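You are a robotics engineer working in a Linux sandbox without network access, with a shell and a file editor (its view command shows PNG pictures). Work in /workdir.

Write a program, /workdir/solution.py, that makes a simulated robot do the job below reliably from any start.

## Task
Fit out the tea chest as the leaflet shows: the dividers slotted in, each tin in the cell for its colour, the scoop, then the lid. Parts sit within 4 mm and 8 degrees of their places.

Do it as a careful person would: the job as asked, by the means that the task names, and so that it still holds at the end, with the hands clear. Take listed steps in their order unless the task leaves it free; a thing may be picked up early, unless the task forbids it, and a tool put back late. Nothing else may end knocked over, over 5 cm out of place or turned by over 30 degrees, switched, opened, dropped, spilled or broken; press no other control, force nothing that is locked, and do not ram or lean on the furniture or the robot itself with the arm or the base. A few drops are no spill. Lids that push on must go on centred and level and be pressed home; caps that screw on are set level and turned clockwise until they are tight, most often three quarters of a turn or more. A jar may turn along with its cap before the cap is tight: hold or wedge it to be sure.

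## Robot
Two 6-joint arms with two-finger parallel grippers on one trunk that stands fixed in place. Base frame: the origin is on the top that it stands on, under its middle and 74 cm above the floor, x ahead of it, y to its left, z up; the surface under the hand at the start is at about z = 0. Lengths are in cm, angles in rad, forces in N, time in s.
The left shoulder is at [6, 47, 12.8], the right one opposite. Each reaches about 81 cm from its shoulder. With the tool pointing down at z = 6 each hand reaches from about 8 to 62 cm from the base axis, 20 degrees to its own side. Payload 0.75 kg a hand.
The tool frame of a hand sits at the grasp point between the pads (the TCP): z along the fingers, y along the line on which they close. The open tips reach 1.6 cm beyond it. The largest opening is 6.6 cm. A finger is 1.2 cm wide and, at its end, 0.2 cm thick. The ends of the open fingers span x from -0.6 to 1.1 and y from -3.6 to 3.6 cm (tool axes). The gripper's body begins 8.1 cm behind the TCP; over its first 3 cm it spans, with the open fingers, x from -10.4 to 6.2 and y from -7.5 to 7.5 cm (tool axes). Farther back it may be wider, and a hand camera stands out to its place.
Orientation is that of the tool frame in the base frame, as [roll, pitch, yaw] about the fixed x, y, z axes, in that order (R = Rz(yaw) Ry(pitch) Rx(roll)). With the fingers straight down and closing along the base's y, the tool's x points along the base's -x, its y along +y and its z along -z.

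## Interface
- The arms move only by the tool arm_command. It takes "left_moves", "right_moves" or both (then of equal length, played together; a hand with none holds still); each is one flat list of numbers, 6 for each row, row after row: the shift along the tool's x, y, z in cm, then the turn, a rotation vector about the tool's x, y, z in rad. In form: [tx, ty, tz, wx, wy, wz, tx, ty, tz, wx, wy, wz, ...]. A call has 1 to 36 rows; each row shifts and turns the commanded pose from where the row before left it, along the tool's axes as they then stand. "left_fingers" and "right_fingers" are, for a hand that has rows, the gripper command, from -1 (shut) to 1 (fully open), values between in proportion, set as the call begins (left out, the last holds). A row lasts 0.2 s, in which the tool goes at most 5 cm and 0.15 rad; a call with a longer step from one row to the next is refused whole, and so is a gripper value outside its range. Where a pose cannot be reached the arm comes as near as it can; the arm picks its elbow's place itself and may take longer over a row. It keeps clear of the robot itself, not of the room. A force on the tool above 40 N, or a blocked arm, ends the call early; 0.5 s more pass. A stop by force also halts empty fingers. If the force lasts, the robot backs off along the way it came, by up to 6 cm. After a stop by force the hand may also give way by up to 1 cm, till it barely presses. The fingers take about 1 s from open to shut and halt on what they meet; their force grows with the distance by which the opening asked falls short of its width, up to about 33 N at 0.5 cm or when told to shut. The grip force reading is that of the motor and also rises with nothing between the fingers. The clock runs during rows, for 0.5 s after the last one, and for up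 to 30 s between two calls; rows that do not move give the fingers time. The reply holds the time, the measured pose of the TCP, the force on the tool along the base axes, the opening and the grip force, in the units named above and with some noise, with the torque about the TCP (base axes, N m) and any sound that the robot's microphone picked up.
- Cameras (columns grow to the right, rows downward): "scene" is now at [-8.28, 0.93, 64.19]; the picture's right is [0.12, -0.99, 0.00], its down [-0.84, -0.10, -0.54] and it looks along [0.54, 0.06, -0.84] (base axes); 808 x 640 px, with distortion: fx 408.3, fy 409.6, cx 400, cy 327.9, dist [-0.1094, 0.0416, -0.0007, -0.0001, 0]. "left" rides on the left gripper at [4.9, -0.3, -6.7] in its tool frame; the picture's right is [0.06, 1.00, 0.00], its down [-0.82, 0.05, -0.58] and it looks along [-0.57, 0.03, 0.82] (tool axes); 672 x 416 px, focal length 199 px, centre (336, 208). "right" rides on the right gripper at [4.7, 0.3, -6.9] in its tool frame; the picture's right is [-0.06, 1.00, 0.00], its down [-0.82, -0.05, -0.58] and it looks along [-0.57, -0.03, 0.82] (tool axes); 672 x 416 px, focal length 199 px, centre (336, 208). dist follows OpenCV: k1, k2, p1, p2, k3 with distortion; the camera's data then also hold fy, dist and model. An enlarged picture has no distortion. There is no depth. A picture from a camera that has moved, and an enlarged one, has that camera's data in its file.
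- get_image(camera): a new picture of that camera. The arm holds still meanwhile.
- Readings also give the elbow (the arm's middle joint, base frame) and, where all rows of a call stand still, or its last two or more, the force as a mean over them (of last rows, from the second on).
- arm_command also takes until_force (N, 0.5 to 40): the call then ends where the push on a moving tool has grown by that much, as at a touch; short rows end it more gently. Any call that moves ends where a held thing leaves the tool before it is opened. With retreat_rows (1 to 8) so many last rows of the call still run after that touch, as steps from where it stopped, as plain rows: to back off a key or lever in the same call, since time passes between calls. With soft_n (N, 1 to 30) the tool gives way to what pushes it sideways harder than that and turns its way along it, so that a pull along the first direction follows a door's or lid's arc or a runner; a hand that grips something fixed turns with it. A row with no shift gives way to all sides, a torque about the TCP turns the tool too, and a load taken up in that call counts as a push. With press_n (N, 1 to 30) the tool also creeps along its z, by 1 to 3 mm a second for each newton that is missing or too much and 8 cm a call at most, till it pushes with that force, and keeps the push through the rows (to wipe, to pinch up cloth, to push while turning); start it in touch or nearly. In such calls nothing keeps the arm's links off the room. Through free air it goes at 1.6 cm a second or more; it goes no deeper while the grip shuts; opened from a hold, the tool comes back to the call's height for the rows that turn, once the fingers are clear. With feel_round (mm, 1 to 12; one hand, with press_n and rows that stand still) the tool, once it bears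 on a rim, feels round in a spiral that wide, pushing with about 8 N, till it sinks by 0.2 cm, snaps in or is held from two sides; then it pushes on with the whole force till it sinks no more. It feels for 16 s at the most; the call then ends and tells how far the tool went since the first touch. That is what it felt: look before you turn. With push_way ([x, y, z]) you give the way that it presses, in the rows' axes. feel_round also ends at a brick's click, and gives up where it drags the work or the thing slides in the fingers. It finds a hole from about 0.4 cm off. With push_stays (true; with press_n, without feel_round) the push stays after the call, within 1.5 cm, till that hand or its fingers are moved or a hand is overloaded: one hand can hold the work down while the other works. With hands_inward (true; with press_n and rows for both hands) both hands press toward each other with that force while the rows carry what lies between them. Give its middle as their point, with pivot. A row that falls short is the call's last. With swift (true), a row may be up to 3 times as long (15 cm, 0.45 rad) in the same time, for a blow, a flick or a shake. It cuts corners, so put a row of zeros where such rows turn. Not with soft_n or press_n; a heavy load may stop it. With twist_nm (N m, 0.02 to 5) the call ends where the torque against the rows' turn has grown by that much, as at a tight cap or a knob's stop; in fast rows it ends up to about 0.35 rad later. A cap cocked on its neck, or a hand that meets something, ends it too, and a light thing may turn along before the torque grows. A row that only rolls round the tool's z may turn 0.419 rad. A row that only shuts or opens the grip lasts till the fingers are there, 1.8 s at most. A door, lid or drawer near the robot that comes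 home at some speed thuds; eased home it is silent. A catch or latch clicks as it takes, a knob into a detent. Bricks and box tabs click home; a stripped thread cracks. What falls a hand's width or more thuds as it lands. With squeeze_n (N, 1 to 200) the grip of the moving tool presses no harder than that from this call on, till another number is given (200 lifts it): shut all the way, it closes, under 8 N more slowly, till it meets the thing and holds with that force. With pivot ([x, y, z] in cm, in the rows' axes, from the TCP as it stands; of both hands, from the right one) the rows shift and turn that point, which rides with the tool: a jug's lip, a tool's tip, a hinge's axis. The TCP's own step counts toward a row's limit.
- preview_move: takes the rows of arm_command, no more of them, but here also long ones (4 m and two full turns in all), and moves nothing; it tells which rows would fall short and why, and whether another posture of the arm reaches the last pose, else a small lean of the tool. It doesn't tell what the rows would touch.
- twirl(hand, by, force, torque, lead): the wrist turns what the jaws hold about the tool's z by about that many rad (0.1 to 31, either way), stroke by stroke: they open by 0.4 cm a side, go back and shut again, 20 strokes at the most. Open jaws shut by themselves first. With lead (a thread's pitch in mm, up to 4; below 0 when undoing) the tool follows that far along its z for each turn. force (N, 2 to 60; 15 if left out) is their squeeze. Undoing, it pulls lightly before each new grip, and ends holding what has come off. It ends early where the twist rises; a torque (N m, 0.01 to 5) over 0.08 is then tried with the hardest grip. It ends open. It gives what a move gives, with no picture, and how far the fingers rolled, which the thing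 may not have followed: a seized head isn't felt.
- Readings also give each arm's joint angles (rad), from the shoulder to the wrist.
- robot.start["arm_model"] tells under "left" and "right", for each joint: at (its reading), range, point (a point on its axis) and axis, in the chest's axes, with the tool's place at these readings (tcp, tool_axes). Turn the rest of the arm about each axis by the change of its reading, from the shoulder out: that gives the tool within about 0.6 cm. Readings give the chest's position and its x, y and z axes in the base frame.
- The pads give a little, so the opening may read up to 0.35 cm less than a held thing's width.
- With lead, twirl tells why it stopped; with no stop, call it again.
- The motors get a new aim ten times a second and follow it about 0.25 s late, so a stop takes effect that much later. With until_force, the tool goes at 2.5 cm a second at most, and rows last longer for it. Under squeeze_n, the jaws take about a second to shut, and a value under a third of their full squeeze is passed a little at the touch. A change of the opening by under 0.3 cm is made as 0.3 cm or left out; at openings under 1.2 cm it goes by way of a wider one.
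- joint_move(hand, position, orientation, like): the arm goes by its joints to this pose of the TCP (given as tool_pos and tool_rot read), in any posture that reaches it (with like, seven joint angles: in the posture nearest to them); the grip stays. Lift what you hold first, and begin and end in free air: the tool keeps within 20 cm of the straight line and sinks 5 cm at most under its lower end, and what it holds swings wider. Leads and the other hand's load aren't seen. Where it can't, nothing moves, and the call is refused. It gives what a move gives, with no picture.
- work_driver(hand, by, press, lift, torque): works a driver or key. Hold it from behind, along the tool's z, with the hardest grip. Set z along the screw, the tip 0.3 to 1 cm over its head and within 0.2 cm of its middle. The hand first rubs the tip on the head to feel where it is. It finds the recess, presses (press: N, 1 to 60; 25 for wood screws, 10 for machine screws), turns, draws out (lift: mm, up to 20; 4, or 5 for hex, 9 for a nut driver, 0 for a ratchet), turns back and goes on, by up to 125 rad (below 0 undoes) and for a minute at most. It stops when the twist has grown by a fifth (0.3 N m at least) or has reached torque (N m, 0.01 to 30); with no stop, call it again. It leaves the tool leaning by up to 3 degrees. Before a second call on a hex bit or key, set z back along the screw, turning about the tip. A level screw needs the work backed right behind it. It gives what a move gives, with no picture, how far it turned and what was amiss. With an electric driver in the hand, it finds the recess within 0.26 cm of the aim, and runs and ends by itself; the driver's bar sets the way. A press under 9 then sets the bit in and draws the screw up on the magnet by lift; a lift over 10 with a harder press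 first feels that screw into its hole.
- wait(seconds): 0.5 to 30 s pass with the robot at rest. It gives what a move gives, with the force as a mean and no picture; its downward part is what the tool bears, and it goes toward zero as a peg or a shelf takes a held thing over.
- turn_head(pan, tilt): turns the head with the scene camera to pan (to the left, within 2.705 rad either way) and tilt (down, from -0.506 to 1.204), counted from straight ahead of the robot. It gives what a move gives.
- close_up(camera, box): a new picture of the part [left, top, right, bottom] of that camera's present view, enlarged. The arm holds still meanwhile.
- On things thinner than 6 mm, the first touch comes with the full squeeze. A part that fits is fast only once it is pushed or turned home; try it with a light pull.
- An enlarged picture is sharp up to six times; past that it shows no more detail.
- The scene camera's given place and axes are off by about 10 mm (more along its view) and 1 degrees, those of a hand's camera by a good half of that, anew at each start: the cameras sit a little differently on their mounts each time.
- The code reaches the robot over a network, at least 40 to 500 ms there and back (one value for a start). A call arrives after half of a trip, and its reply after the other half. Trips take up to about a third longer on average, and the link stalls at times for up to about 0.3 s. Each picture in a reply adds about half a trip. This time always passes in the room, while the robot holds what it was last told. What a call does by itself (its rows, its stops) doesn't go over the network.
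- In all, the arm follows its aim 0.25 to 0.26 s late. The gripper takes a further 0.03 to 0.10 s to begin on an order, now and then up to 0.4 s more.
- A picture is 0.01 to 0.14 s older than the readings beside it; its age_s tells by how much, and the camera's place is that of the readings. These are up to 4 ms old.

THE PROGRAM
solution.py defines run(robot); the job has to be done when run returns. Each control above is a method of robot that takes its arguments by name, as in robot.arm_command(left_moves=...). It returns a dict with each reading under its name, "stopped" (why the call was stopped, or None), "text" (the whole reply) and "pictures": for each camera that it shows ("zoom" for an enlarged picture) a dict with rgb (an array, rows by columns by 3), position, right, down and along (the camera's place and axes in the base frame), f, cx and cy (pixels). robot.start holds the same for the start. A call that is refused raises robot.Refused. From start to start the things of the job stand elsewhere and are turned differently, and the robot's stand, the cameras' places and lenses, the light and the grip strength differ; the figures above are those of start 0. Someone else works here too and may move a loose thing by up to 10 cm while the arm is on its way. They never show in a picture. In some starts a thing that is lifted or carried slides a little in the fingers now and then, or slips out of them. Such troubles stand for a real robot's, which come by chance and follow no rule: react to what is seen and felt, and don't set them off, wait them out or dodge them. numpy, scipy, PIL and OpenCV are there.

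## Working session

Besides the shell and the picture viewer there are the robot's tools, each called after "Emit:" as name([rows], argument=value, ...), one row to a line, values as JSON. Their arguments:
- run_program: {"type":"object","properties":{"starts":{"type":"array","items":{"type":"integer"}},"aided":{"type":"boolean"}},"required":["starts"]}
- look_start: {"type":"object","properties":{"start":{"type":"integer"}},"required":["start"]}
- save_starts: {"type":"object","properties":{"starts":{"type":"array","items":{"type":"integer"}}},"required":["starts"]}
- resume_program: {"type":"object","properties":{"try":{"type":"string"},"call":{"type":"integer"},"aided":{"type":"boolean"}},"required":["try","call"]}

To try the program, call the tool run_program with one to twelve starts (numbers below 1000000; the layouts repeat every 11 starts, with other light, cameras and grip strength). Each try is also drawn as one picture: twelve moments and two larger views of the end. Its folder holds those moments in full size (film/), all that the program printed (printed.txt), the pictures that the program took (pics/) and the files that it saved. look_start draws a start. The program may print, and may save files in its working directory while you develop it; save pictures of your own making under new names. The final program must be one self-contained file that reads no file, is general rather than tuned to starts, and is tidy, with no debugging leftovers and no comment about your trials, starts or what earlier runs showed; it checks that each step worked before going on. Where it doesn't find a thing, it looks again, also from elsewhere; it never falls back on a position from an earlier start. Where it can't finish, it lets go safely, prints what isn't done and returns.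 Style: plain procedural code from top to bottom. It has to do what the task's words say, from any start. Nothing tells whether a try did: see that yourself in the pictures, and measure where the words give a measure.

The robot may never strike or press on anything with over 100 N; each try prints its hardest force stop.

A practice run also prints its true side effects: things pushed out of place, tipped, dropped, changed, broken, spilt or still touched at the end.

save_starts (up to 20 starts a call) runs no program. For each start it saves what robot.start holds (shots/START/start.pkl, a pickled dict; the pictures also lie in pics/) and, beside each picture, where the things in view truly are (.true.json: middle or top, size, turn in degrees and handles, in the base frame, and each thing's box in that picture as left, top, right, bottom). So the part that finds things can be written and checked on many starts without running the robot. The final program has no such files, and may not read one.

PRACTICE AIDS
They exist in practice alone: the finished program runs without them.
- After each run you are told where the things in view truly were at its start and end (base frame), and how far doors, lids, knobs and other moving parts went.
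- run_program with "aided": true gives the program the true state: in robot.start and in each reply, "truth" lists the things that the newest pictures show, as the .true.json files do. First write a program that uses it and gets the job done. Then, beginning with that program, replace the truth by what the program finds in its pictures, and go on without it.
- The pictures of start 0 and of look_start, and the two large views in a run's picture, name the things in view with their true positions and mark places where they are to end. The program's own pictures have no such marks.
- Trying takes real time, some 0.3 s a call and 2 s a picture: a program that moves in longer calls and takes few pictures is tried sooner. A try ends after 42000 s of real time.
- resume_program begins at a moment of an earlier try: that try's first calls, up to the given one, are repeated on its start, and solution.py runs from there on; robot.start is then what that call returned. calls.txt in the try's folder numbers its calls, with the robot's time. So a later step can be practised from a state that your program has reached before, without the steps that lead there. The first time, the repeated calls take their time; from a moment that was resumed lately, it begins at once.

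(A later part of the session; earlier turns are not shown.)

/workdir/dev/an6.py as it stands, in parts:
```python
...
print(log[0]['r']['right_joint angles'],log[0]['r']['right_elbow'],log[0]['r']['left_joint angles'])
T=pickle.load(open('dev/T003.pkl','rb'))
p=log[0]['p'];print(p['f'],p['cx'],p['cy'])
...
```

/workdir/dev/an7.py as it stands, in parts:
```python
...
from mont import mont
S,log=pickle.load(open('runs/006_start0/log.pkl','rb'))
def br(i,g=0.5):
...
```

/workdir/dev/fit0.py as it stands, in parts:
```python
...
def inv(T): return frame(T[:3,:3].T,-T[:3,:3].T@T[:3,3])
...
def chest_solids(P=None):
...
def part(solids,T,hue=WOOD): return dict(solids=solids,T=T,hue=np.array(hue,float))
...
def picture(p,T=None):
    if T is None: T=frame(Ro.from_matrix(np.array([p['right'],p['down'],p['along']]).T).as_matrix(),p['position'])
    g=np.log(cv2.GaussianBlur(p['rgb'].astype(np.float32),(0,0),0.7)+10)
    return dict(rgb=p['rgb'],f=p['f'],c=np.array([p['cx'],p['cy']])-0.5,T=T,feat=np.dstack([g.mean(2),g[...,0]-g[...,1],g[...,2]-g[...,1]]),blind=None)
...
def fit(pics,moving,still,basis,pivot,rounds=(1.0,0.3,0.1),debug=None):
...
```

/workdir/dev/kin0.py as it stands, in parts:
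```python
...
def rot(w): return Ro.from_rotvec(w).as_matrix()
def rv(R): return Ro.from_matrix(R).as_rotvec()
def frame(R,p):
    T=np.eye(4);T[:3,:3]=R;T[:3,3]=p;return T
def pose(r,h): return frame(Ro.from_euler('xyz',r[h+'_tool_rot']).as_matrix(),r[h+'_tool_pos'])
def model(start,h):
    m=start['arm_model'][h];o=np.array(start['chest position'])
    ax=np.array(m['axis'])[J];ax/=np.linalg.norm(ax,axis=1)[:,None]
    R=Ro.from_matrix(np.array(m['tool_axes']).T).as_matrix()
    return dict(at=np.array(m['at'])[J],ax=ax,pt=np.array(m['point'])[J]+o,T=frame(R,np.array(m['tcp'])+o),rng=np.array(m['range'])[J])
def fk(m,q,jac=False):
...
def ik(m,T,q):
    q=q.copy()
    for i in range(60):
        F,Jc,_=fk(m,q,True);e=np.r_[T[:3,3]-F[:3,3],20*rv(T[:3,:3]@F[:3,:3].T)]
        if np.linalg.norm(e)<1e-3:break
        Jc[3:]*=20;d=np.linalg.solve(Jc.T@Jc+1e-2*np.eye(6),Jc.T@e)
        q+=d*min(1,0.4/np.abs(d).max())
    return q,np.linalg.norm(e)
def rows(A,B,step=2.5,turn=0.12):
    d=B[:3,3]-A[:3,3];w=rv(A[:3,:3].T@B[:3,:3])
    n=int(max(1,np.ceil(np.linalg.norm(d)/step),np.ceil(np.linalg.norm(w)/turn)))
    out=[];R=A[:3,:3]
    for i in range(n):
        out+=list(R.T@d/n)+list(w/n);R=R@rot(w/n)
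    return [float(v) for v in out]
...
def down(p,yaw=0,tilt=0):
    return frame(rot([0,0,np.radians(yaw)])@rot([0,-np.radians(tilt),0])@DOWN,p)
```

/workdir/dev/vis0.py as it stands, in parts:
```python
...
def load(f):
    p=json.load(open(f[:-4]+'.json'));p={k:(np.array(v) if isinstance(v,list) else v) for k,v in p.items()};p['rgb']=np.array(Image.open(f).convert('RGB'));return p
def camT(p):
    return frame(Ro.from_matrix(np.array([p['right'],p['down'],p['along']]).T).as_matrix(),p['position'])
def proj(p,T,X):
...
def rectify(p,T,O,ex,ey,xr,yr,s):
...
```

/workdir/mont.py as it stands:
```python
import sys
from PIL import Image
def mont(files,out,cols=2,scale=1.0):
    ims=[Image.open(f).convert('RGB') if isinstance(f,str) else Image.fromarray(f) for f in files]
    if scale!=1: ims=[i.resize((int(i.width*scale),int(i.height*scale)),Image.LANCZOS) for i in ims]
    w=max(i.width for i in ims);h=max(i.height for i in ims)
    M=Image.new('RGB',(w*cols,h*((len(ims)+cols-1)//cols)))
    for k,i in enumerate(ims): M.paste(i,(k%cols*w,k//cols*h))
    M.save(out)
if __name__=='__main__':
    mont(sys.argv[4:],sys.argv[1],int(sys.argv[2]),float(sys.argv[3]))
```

View /workdir/pics/a.png

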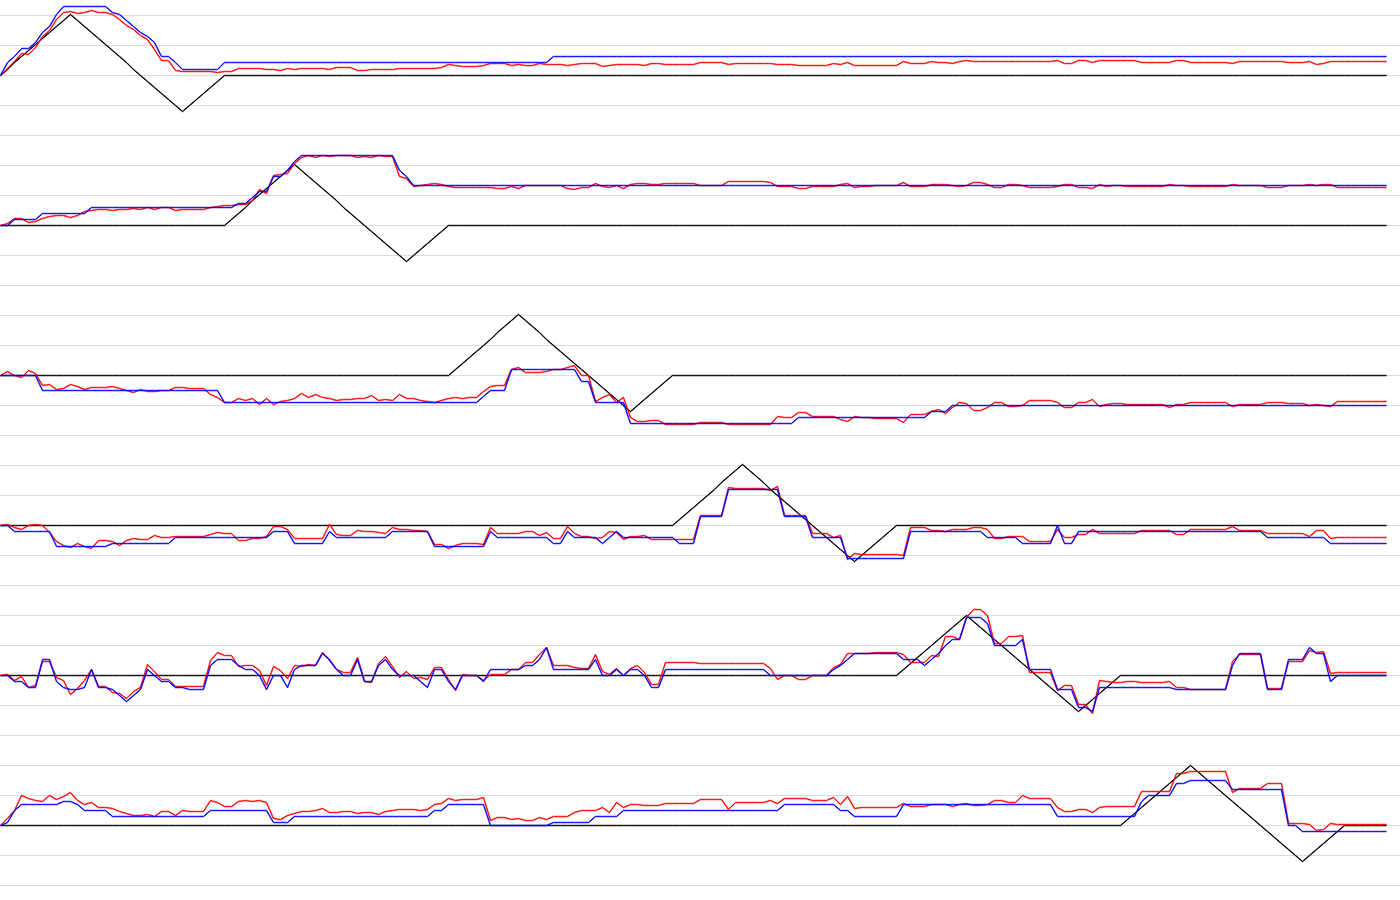

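```bash
cd /workdir
cat dev/kin0.py > solution.py; cat >> solution.py <<'EOF'
def run(robot):
    np.set_printoptions(precision=1,suppress=True,linewidth=200)
    S=robot.start;log=[];rng=np.random.default_rng(0)
    for h,T0 in(('right',down([27,-2,9],0,15)),('left',down([30,5,9],-45,10))):
        m=model(S,h);C=pose(S,h)
        q=ik(m,pose(S,h),m['at'])[0];qc=ik(m,C,q)[0]
        def send(path,still=1):
            nonlocal C,q,qc
            rr=[]
            for x in path:
                B=fk(m,x);rr+=rows(C,B,4.5,.14);C=B
            rr+=[0]*6*still
            while rr: r=robot.arm_command(**{h+'_moves':rr[:216]});rr=rr[216:];assert not r['stopped'],r['stopped']
            qc=path[-1].copy();q=ik(m,pose(r,h),q)[0]
        def ramp(a,b,n,ease=False): return [a+(b-a)*((1-np.cos(np.pi*i/n))/2 if ease else i/n) for i in range(1,n+1)]
        send(ramp(qc,ik(m,frame(T0[:3,:3],T0[:3,3]+[0,0,5]),q)[0],16,True))
        for mode in range(4):
            for k in range(8):
                T=frame(rot(rng.normal(size=3)*.006)@T0[:3,:3],T0[:3,3]+rng.normal(size=3)*.2)
                goal=ik(m,T,q)[0];up=ik(m,frame(T[:3,:3],T[:3,3]+[0,0,2.5]),q)[0]
                d=up-goal;s=np.where(np.abs(d)>0.004,np.sign(d),1);pre=goal+s*np.maximum(np.abs(d),[.018,.035,.03,.02,.02,.025])
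                path=ramp(qc,pre,3)+[pre]
                if mode==0: path+=ramp(pre,goal,3)
                if mode==1: path+=ramp(pre,goal,8)
                if mode==2: path+=ramp(pre,goal,6)+[goal+[0,0,0,0,0,.03],goal]
                if mode==3: path+=ramp(pre,goal,8,True)
                send(path)
                log.append(dict(h=h,mode=mode,goal=goal,q=q.copy(),T=T,M=fk(m,q),p=robot.get_image(camera=h)['pictures'][h]))
        send(ramp(qc,up,3)+ramp(up,m['at'],16,True))
    pickle.dump((dict((k,v) for k,v in S.items() if k!='pictures'),log),open('log.pkl','wb'))
EOF
cat > dev/an9.py <<'EOF'
import sys; sys.path.insert(0,'dev'); sys.path.insert(0,'.')
from fit0 import *
np.set_printoptions(precision=2,suppress=True,linewidth=170)
S,log=pickle.load(open(sys.argv[1]+'/log.pkl','rb'))
for h in('right','left'):
    L=[e for e in log if e['h']==h]
    mx=np.max([cv2.blur(e['p']['rgb'].max(2),(3,3)) for e in L],0);m=(mx<60).astype(np.uint8);m[:150]=0
    blind=cv2.dilate(cv2.morphologyEx(m,cv2.MORPH_OPEN,np.ones((5,5))),np.ones((9,9)))>0
    for mode in range(4):
        A=[];B=[];C=[];F=[]
        for e in L:
            if e['mode']!=mode: continue
            pic=picture(e['p']);pic['blind']=blind;M=e['M']
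            G,fr,n=fit([pic],[part(chest_solids(dict(g0=7.8))[0],frame(np.eye(3),[30.5,10,0]))],[],np.diag([.7,.7,.7,.05,.05,.05]),M[:3,3],rounds=(1,1,0.3,0.1));Tt=inv(G)@M
            d=lambda X,Y:np.r_[10*(X[:3,3]-Y[:3,3]),np.degrees(rv(X[:3,:3]@Y[:3,:3].T))]
            A.append(d(M,e['T']));B.append(d(Tt,e['T']));C.append(d(Tt,M));F.append(fr)
        print(h,mode,'read-cmd',np.std(A,0),'seen-cmd',np.std(B,0),'seen-read',np.std(C,0),'%.2f'%min(F))
EOF
```

```text
(no output)
```

Emit:
run_program(starts=[22])

```text
start 22: the program ran to its end; ended at 239 s after 132 calls; force stops 0; side effects: none; picture: runs/009_start22/film.png
truly, at the start (base frame, cm): short divider middle [43.8, -10.9, 2.9], turned 2.0 degrees; short divider middle [43.9, -15.3, 2.9], turned 2.0 degrees; short divider middle [44.0, -19.7, 2.9], turned 2.0 degrees; short divider middle [44.1, -24.1, 2.9], turned 2.0 degrees; long divider middle [45.6, 12.5, 2.9], turned -79.0 degrees; black tea tin middle [36.9, 61.3, 3.1], turned -42.0 degrees; green tea tin middle [42.4, 38.8, 3.1], turned -24.0 degrees; red tea tin middle [43.7, 30.9, 3.1], turned 131.0 degrees; yellow tea tin middle [12.9, 28.2, 3.1], turned -177.0 degrees; blue tea tin middle [29.7, 34.0, 3.1], turned 61.0 degrees; white tea tin middle [54.8, 40.9, 3.1], turned -14.0 degrees; purple tea tin middle [39.2, 50.1, 3.1], turned -91.0 degrees; orange tea tin middle [29.4, 50.2, 3.1], turned 143.0 degrees; tea scoop middle [45.3, -4.8, 1.0], turned -103.0 degrees; chest lid middle [20.5, -22.6, 2.7], turned -122.0 degrees; divider stand middle [44.0, -17.5, 1.2], turned -88.0 degrees
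truly, at the end (base frame, cm): short divider middle [43.8, -10.9, 2.9], turned 2.0 degrees; short divider middle [43.9, -15.3, 2.9], turned 2.0 degrees; short divider middle [44.0, -19.7, 2.9], turned 2.0 degrees; short divider middle [44.1, -24.1, 2.9], turned 2.0 degrees; long divider middle [45.6, 12.5, 2.9], turned -79.0 degrees; black tea tin middle [36.9, 61.3, 3.1], turned -42.0 degrees; green tea tin middle [42.4, 38.8, 3.1], turned -24.0 degrees; red tea tin middle [43.7, 30.9, 3.1], turned 131.0 degrees; yellow tea tin middle [12.9, 28.2, 3.1], turned -177.0 degrees; blue tea tin middle [29.7, 34.0, 3.1], turned 61.0 degrees; white tea tin middle [54.8, 40.9, 3.1], turned -14.0 degrees; purple tea tin middle [39.2, 50.1, 3.1], turned -91.0 degrees; orange tea tin middle [29.4, 50.2, 3.1], turned 143.0 degrees; tea scoop middle [45.3, -4.8, 1.0], turned -103.0 degrees; chest lid middle [20.5, -22.6, 2.7], turned -122.0 degrees; divider stand middle [44.0, -17.5, 1.2], turned -88.0 degrees
```

```bash
cd /workdir; python3 dev/an9.py runs/009_start22
```

```text
right 0 read-cmd [0.51 0.19 0.36 0.06 0.1  0.07] seen-cmd [0.49 0.25 0.35 0.07 0.13 0.07] seen-read [0.08 0.11 0.14 0.03 0.04 0.01] 0.89
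right 1 read-cmd [0.57 0.32 0.28 0.06 0.15 0.09] seen-cmd [0.53 0.37 0.28 0.06 0.16 0.09] seen-read [0.12 0.12 0.08 0.03 0.02 0.02] 0.87
right 2 read-cmd [0.15 0.37 0.51 0.11 0.13 0.04] seen-cmd [0.27 0.34 0.48 0.11 0.13 0.05] seen-read [0.17 0.07 0.11 0.02 0.02 0.02] 0.89
right 3 read-cmd [0.29 0.26 0.49 0.13 0.14 0.06] seen-cmd [0.35 0.3  0.48 0.11 0.13 0.06] seen-read [0.13 0.07 0.14 0.02 0.02 0.02] 0.87
left 0 read-cmd [0.31 0.36 0.28 0.05 0.16 0.19] seen-cmd [0.32 0.43 0.25 0.07 0.17 0.18] seen-read [0.08 0.12 0.12 0.05 0.06 0.04] 0.83
left 1 read-cmd [0.37 0.48 0.31 0.08 0.07 0.33] seen-cmd [0.45 0.52 0.34 0.09 0.08 0.34] seen-read [0.12 0.17 0.13 0.05 0.05 0.04] 0.86
left 2 read-cmd [0.33 0.23 0.29 0.08 0.09 0.2 ] seen-cmd [0.35 0.42 0.38 0.08 0.12 0.2 ] seen-read [0.07 0.23 0.11 0.07 0.05 0.05] 0.84
left 3 read-cmd [0.32 0.35 0.53 0.08 0.09 0.25] seen-cmd [0.45 0.37 0.54 0.08 0.11 0.26] seen-read [0.21 0.13 0.08 0.02 0.1  0.02] 0.85
```

```bash
cd /workdir
cat > dev/an10.py <<'EOF'
import sys; sys.path.insert(0,'dev'); sys.path.insert(0,'.')
from vis0 import *
from mont import mont
np.set_printoptions(precision=2,suppress=True,linewidth=170)
S,log=pickle.load(open('runs/006_start0/log.pkl','rb'))
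T=pickle.load(open('dev/T003.pkl','rb'))
def ax(d): a=np.radians(d);return np.array([np.cos(a),np.sin(a),0]),np.array([-np.sin(a),np.cos(a),0])
W=np.zeros((1000,1500,3),np.uint8)
def put(im,x,y): W[y:y+im.shape[0],x:x+im.shape[1]]=im[:1000-y,:1500-x]
e,n=ax(-122);O=np.array([20.5,-22.6,0])
put(rectify(log[5]['p'],T,O-6*n,e,[0,0,-1],(-15,15),(-4,1),30),0,0)
c=(O+[0,0,4.5]-T[:3,3]);c[2]=0;c/=np.linalg.norm(c);r=np.array([c[1],-c[0],0])
put(rectify(log[4]['p'],T,O,r,[0,0,-1],(-2.5,2.5),(-8,-0.5),66),0,160)
put(rectify(log[4]['p'],T,O+[0,0,5.4],r,-c,(-2.5,2.5),(-2.5,3.5),66),340,160)
e,n=ax(-88);O=np.array([44,-17.5,0])
put(rectify(log[3]['p'],T,O+[0,0,2.4],e,-n,(-9.5,9.5),(-7.5,6.5),42),690,160)
p=load('runs/003_start0/pics/009_zoom.png');O=np.array([29.7,34,0]);c=(O-T[:3,3]);c[2]=0;c/=np.linalg.norm(c);r=np.array([c[1],-c[0],0])
put(rectify(p,T,O-2.25*c,r,[0,0,-1],(-3,3),(-7,0.6),44),0,665)
put(rectify(p,T,O+[0,0,6.2],r,-c,(-3,3),(-3,4),44),340,600)
Image.fromarray(W).save('pics/a.png')
# colours
import collections
D=collections.defaultdict(list)
for s in range(20):
    st=pickle.load(open(f'shots/{s}/start.pkl','rb'));p=st['pictures']['scene'];g=np.log(p['rgb'].astype(float)+10);F=np.dstack([g.mean(2),g[...,0]-g[...,1],g[...,2]-g[...,1]])
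    def at(X):
        c=(np.array(X,float)-p['position'])@np.array([p['right'],p['down'],p['along']]).T
        uv=cv2.projectPoints(c.reshape(-1,3),np.zeros(3),np.zeros(3),np.array([[p['f'],0,p['cx']],[0,p.get('fy',p['f']),p['cy']],[0,0,1]]),np.array(p.get('dist',np.zeros(5))))[0].reshape(-1,2).astype(int)
        return F[np.clip(uv[:,1],0,639),np.clip(uv[:,0],0,807)]
    tb=np.median(at([(x,y,0) for x in range(5,50,2) for y in range(-30,35,2)]),0);print(s,int(p['f']),tb,end=' | ')
    for t in json.load(open(f'shots/{s}/pics/000_scene.true.json'))['things']:
        if 'tin' in t['name'] or 'chest' in t['name'][-5:]:
            D[t['name']].append(np.median(at([np.array(t['centre'])*[1,1,0]+[x,y,6.2 if 'tin' in t['name'] else 1] for x in(-1,0,1) for y in(-1,0,1)]),0)-tb)
print()
for k,v in D.items(): print(k,np.median(v,0),np.percentile(v,15,0),np.percentile(v,85,0))
EOF
python3 dev/an10.py
```

```text
0 408 [ 5.03  0.04 -0.03] | 1 372 [ 4.82 -0.02  0.03] | 2 402 [ 4.79 -0.01 -0.02] | 3 415 [ 4.78  0.03 -0.06] | 4 446 [ 4.72  0.05 -0.03] | 5 445 [ 4.84 -0.04  0.  ] | 6 330 [ 5.11 -0.01  0.02] | 7 409 [ 4.46 -0.03  0.03] | 8 381 [ 4.6   0.   -0.03] | 9 383 [ 4.52  0.   -0.01] | 10 385 [ 4.89  0.02 -0.02] | 11 333 [ 4.8  -0.05  0.05] | 12 348 [ 4.97 -0.02  0.  ] | 13 373 [ 4.84  0.03 -0.04] | 14 452 [ 4.78  0.01 -0.02] | 15 427 [ 4.84  0.05 -0.06] | 16 346 [ 4.81  0.04 -0.09] | 17 414 [ 5.06  0.02 -0.04] | 18 420 [ 5.01  0.05 -0.03] | 19 400 [ 5.05 -0.02 -0.02] | 
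black tea tin [-0.82  0.02 -0.01] [-1.23  0.01 -0.03] [-0.45  0.04  0.01]
green tea tin [-0.26 -0.42 -0.43] [-0.45 -0.52 -0.5 ] [ 0.05 -0.02 -0.02]
red tea tin [-0.44  0.84 -0.09] [-0.91  0.08 -0.13] [-0.14  1.04 -0.01]
yellow tea tin [ 0.06  0.16 -1.07] [-0.12  0.09 -1.21] [ 0.2   0.18 -0.82]
blue tea tin [-0.17 -0.28  0.42] [-0.54 -0.4   0.19] [-0.02 -0.11  0.51]
white tea tin [ 0.49  0.01 -0.03] [ 0.12 -0.01 -0.06] [ 0.61  0.04 -0.  ]
purple tea tin [-0.11  0.3   0.44] [-0.39  0.03  0.03] [-0.01  0.37  0.59]
orange tea tin [-0.1   0.48 -0.55] [-0.44  0.1  -0.73] [ 0.06  0.56 -0.12]
tea chest [ 0.11  0.21 -0.39] [ 0.08  0.21 -0.4 ] [ 0.13  0.22 -0.38]
```

View /workdir/pics/a.png

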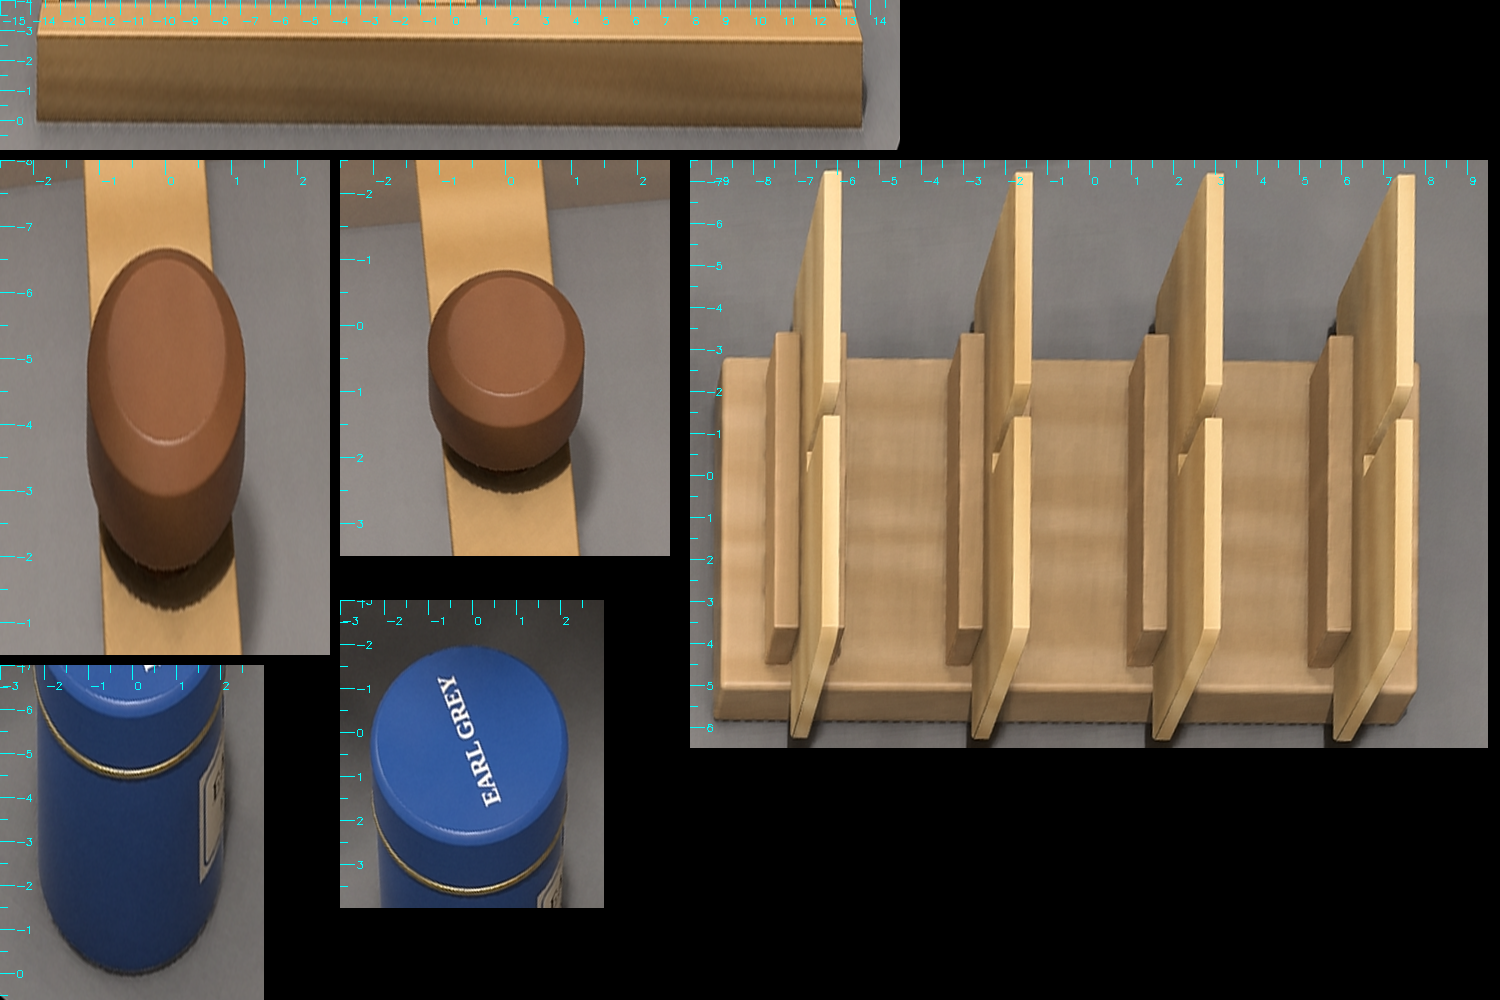

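```bash
cd /workdir && ls -la . dev runs && cat dev/kin0.py dev/vis0.py
```

```text
.:
total 40
drwxr-xr-x  7 agent agent 4096 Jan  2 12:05 .
drwxr-xr-x 22 root  root  4096 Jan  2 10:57 ..
drwxr-xr-x  2 agent agent 4096 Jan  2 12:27 dev
-rw-r--r--  1 agent agent  567 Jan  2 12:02 mont.py
drwxr-xr-x  2 agent agent 4096 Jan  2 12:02 pics
drwxr-xr-x 12 agent agent 4096 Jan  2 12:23 runs
drwxr-xr-x 22 agent agent 4096 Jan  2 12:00 shots
-rw-r--r--  1 agent agent 3569 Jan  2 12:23 solution.py
drwxr-xr-x  3 agent agent 4096 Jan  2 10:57 start0

dev:
total 80628
drwxr-xr-x 2 agent agent     4096 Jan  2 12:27 .
drwxr-xr-x 7 agent agent     4096 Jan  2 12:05 ..
-rw-r--r-- 1 agent agent      278 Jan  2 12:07 T003.pkl
-rw-r--r-- 1 agent agent     1188 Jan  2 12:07 an1.py
-rw-r--r-- 1 agent agent     2362 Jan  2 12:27 an10.py
-rw-r--r-- 1 agent agent      883 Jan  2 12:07 an2.py
-rw-r--r-- 1 agent agent     1528 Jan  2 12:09 an3.py
-rw-r--r-- 1 agent agent     1663 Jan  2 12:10 an4.py
-rw-r--r-- 1 agent agent      438 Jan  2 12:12 an5.py
-rw-r--r-- 1 agent agent     1649 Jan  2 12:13 an6.py
-rw-r--r-- 1 agent agent     1344 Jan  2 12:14 an7.py
-rw-r--r-- 1 agent agent      647 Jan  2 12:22 an8.py
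-rw-r--r-- 1 agent agent     1080 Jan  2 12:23 an9.py
-rw-r--r-- 1 agent agent     8821 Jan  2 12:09 fit0.py
-rw-r--r-- 1 agent agent     1773 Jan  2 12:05 kin0.py
-rw-r--r-- 1 agent agent 82482760 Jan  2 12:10 res005.pkl
-rw-r--r-- 1 agent agent     1429 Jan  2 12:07 vis0.py

runs:
total 48
drwxr-xr-x 12 agent agent 4096 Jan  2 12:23 .
drwxr-xr-x  7 agent agent 4096 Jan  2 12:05 ..
drwxr-xr-x  3 agent agent 4096 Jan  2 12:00 002_start1
drwxr-xr-x  4 agent agent 4096 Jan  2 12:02 003_start0
drwxr-xr-x  4 agent agent 4096 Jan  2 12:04 004_start0
drwxr-xr-x  4 agent agent 4096 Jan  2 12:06 005_start2
drwxr-xr-x  4 agent agent 4096 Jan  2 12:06 005_start6
drwxr-xr-x  4 agent agent 4096 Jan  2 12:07 005_start9
drwxr-xr-x  4 agent agent 4096 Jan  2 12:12 006_start0
drwxr-xr-x  4 agent agent 4096 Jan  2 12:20 007_start11
drwxr-xr-x  4 agent agent 4096 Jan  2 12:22 008_start11
drwxr-xr-x  4 agent agent 4096 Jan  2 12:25 009_start22
import numpy as np, pickle, time
from scipy.spatial.transform import Rotation as Ro
J=[0,1,3,4,5,6]
def rot(w): return Ro.from_rotvec(w).as_matrix()
def rv(R): return Ro.from_matrix(R).as_rotvec()
def frame(R,p):
    T=np.eye(4);T[:3,:3]=R;T[:3,3]=p;return T
def pose(r,h): return frame(Ro.from_euler('xyz',r[h+'_tool_rot']).as_matrix(),r[h+'_tool_pos'])
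def model(start,h):
    m=start['arm_model'][h];o=np.array(start['chest position'])
    ax=np.array(m['axis'])[J];ax/=np.linalg.norm(ax,axis=1)[:,None]
    R=Ro.from_matrix(np.array(m['tool_axes']).T).as_matrix()
    return dict(at=np.array(m['at'])[J],ax=ax,pt=np.array(m['point'])[J]+o,T=frame(R,np.array(m['tcp'])+o),rng=np.array(m['range'])[J])
def fk(m,q,jac=False):
    G=np.eye(4);A=[];P=[]
    for a,p,d in zip(m['ax'],m['pt'],q-m['at']):
        A.append(G[:3,:3]@a);P.append(G[:3,:3]@p+G[:3,3])
        R=rot(a*d);G=G@frame(R,p-R@p)
    T=G@m['T']
    if jac:
        A=np.array(A);P=np.array(P)
        return T,np.vstack([np.cross(A,T[:3,3]-P).T,A.T]),P
    return T
def ik(m,T,q):
    q=q.copy()
    for i in range(60):
        F,Jc,_=fk(m,q,True);e=np.r_[T[:3,3]-F[:3,3],20*rv(T[:3,:3]@F[:3,:3].T)]
        if np.linalg.norm(e)<1e-3:break
        Jc[3:]*=20;d=np.linalg.solve(Jc.T@Jc+1e-2*np.eye(6),Jc.T@e)
        q+=d*min(1,0.4/np.abs(d).max())
    return q,np.linalg.norm(e)
def rows(A,B,step=2.5,turn=0.12):
    d=B[:3,3]-A[:3,3];w=rv(A[:3,:3].T@B[:3,:3])
    n=int(max(1,np.ceil(np.linalg.norm(d)/step),np.ceil(np.linalg.norm(w)/turn)))
    out=[];R=A[:3,:3]
    for i in range(n):
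        out+=list(R.T@d/n)+list(w/n);R=R@rot(w/n)
    return [float(v) for v in out]
DOWN=np.diag([-1.,1,-1])
def down(p,yaw=0,tilt=0):
    return frame(rot([0,0,np.radians(yaw)])@rot([0,-np.radians(tilt),0])@DOWN,p)
import numpy as np, json, cv2
from PIL import Image
from scipy.optimize import least_squares
from kin0 import *
def load(f):
    p=json.load(open(f[:-4]+'.json'));p={k:(np.array(v) if isinstance(v,list) else v) for k,v in p.items()};p['rgb']=np.array(Image.open(f).convert('RGB'));return p
def camT(p):
    return frame(Ro.from_matrix(np.array([p['right'],p['down'],p['along']]).T).as_matrix(),p['position'])
def proj(p,T,X):
    c=(np.asarray(X,float)-T[:3,3])@T[:3,:3]
    return c[...,:2]/c[...,2:]*p['f']+[p['cx'],p['cy']]
def back(p,T,uv,z):
    uv=np.atleast_2d(np.asarray(uv,float));d=np.c_[(uv-[p['cx'],p['cy']])/p['f'],np.ones(len(uv))]@T[:3,:3].T
    return T[:3,3]+d*((z-T[2,3])/d[:,2])[:,None]
def rectify(p,T,O,ex,ey,xr,yr,s):
    xs=np.arange(xr[0],xr[1],1/s);ys=np.arange(yr[0],yr[1],1/s)
    X=np.array(O)+xs[None,:,None]*np.array(ex)+ys[:,None,None]*np.array(ey)
    uv=proj(p,T,X).astype(np.float32)
    im=cv2.remap(p['rgb'],uv[...,0],uv[...,1],cv2.INTER_CUBIC)
    for x in np.arange(np.ceil(xr[0]*2)/2,xr[1],0.5):
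        u=int(round((x-xr[0])*s));cv2.line(im,(u,0),(u,14 if x%1==0 else 7),(0,255,255),1)
        if x%1==0: cv2.putText(im,'%g'%x,(u+2,24),0,0.35,(0,255,255),1)
    for y in np.arange(np.ceil(yr[0]*2)/2,yr[1],0.5):
        u=int(round((y-yr[0])*s));cv2.line(im,(0,u),(14 if y%1==0 else 7,u),(0,255,255),1)
        if y%1==0: cv2.putText(im,'%g'%y,(16,u+4),0,0.35,(0,255,255),1)
    return im
```

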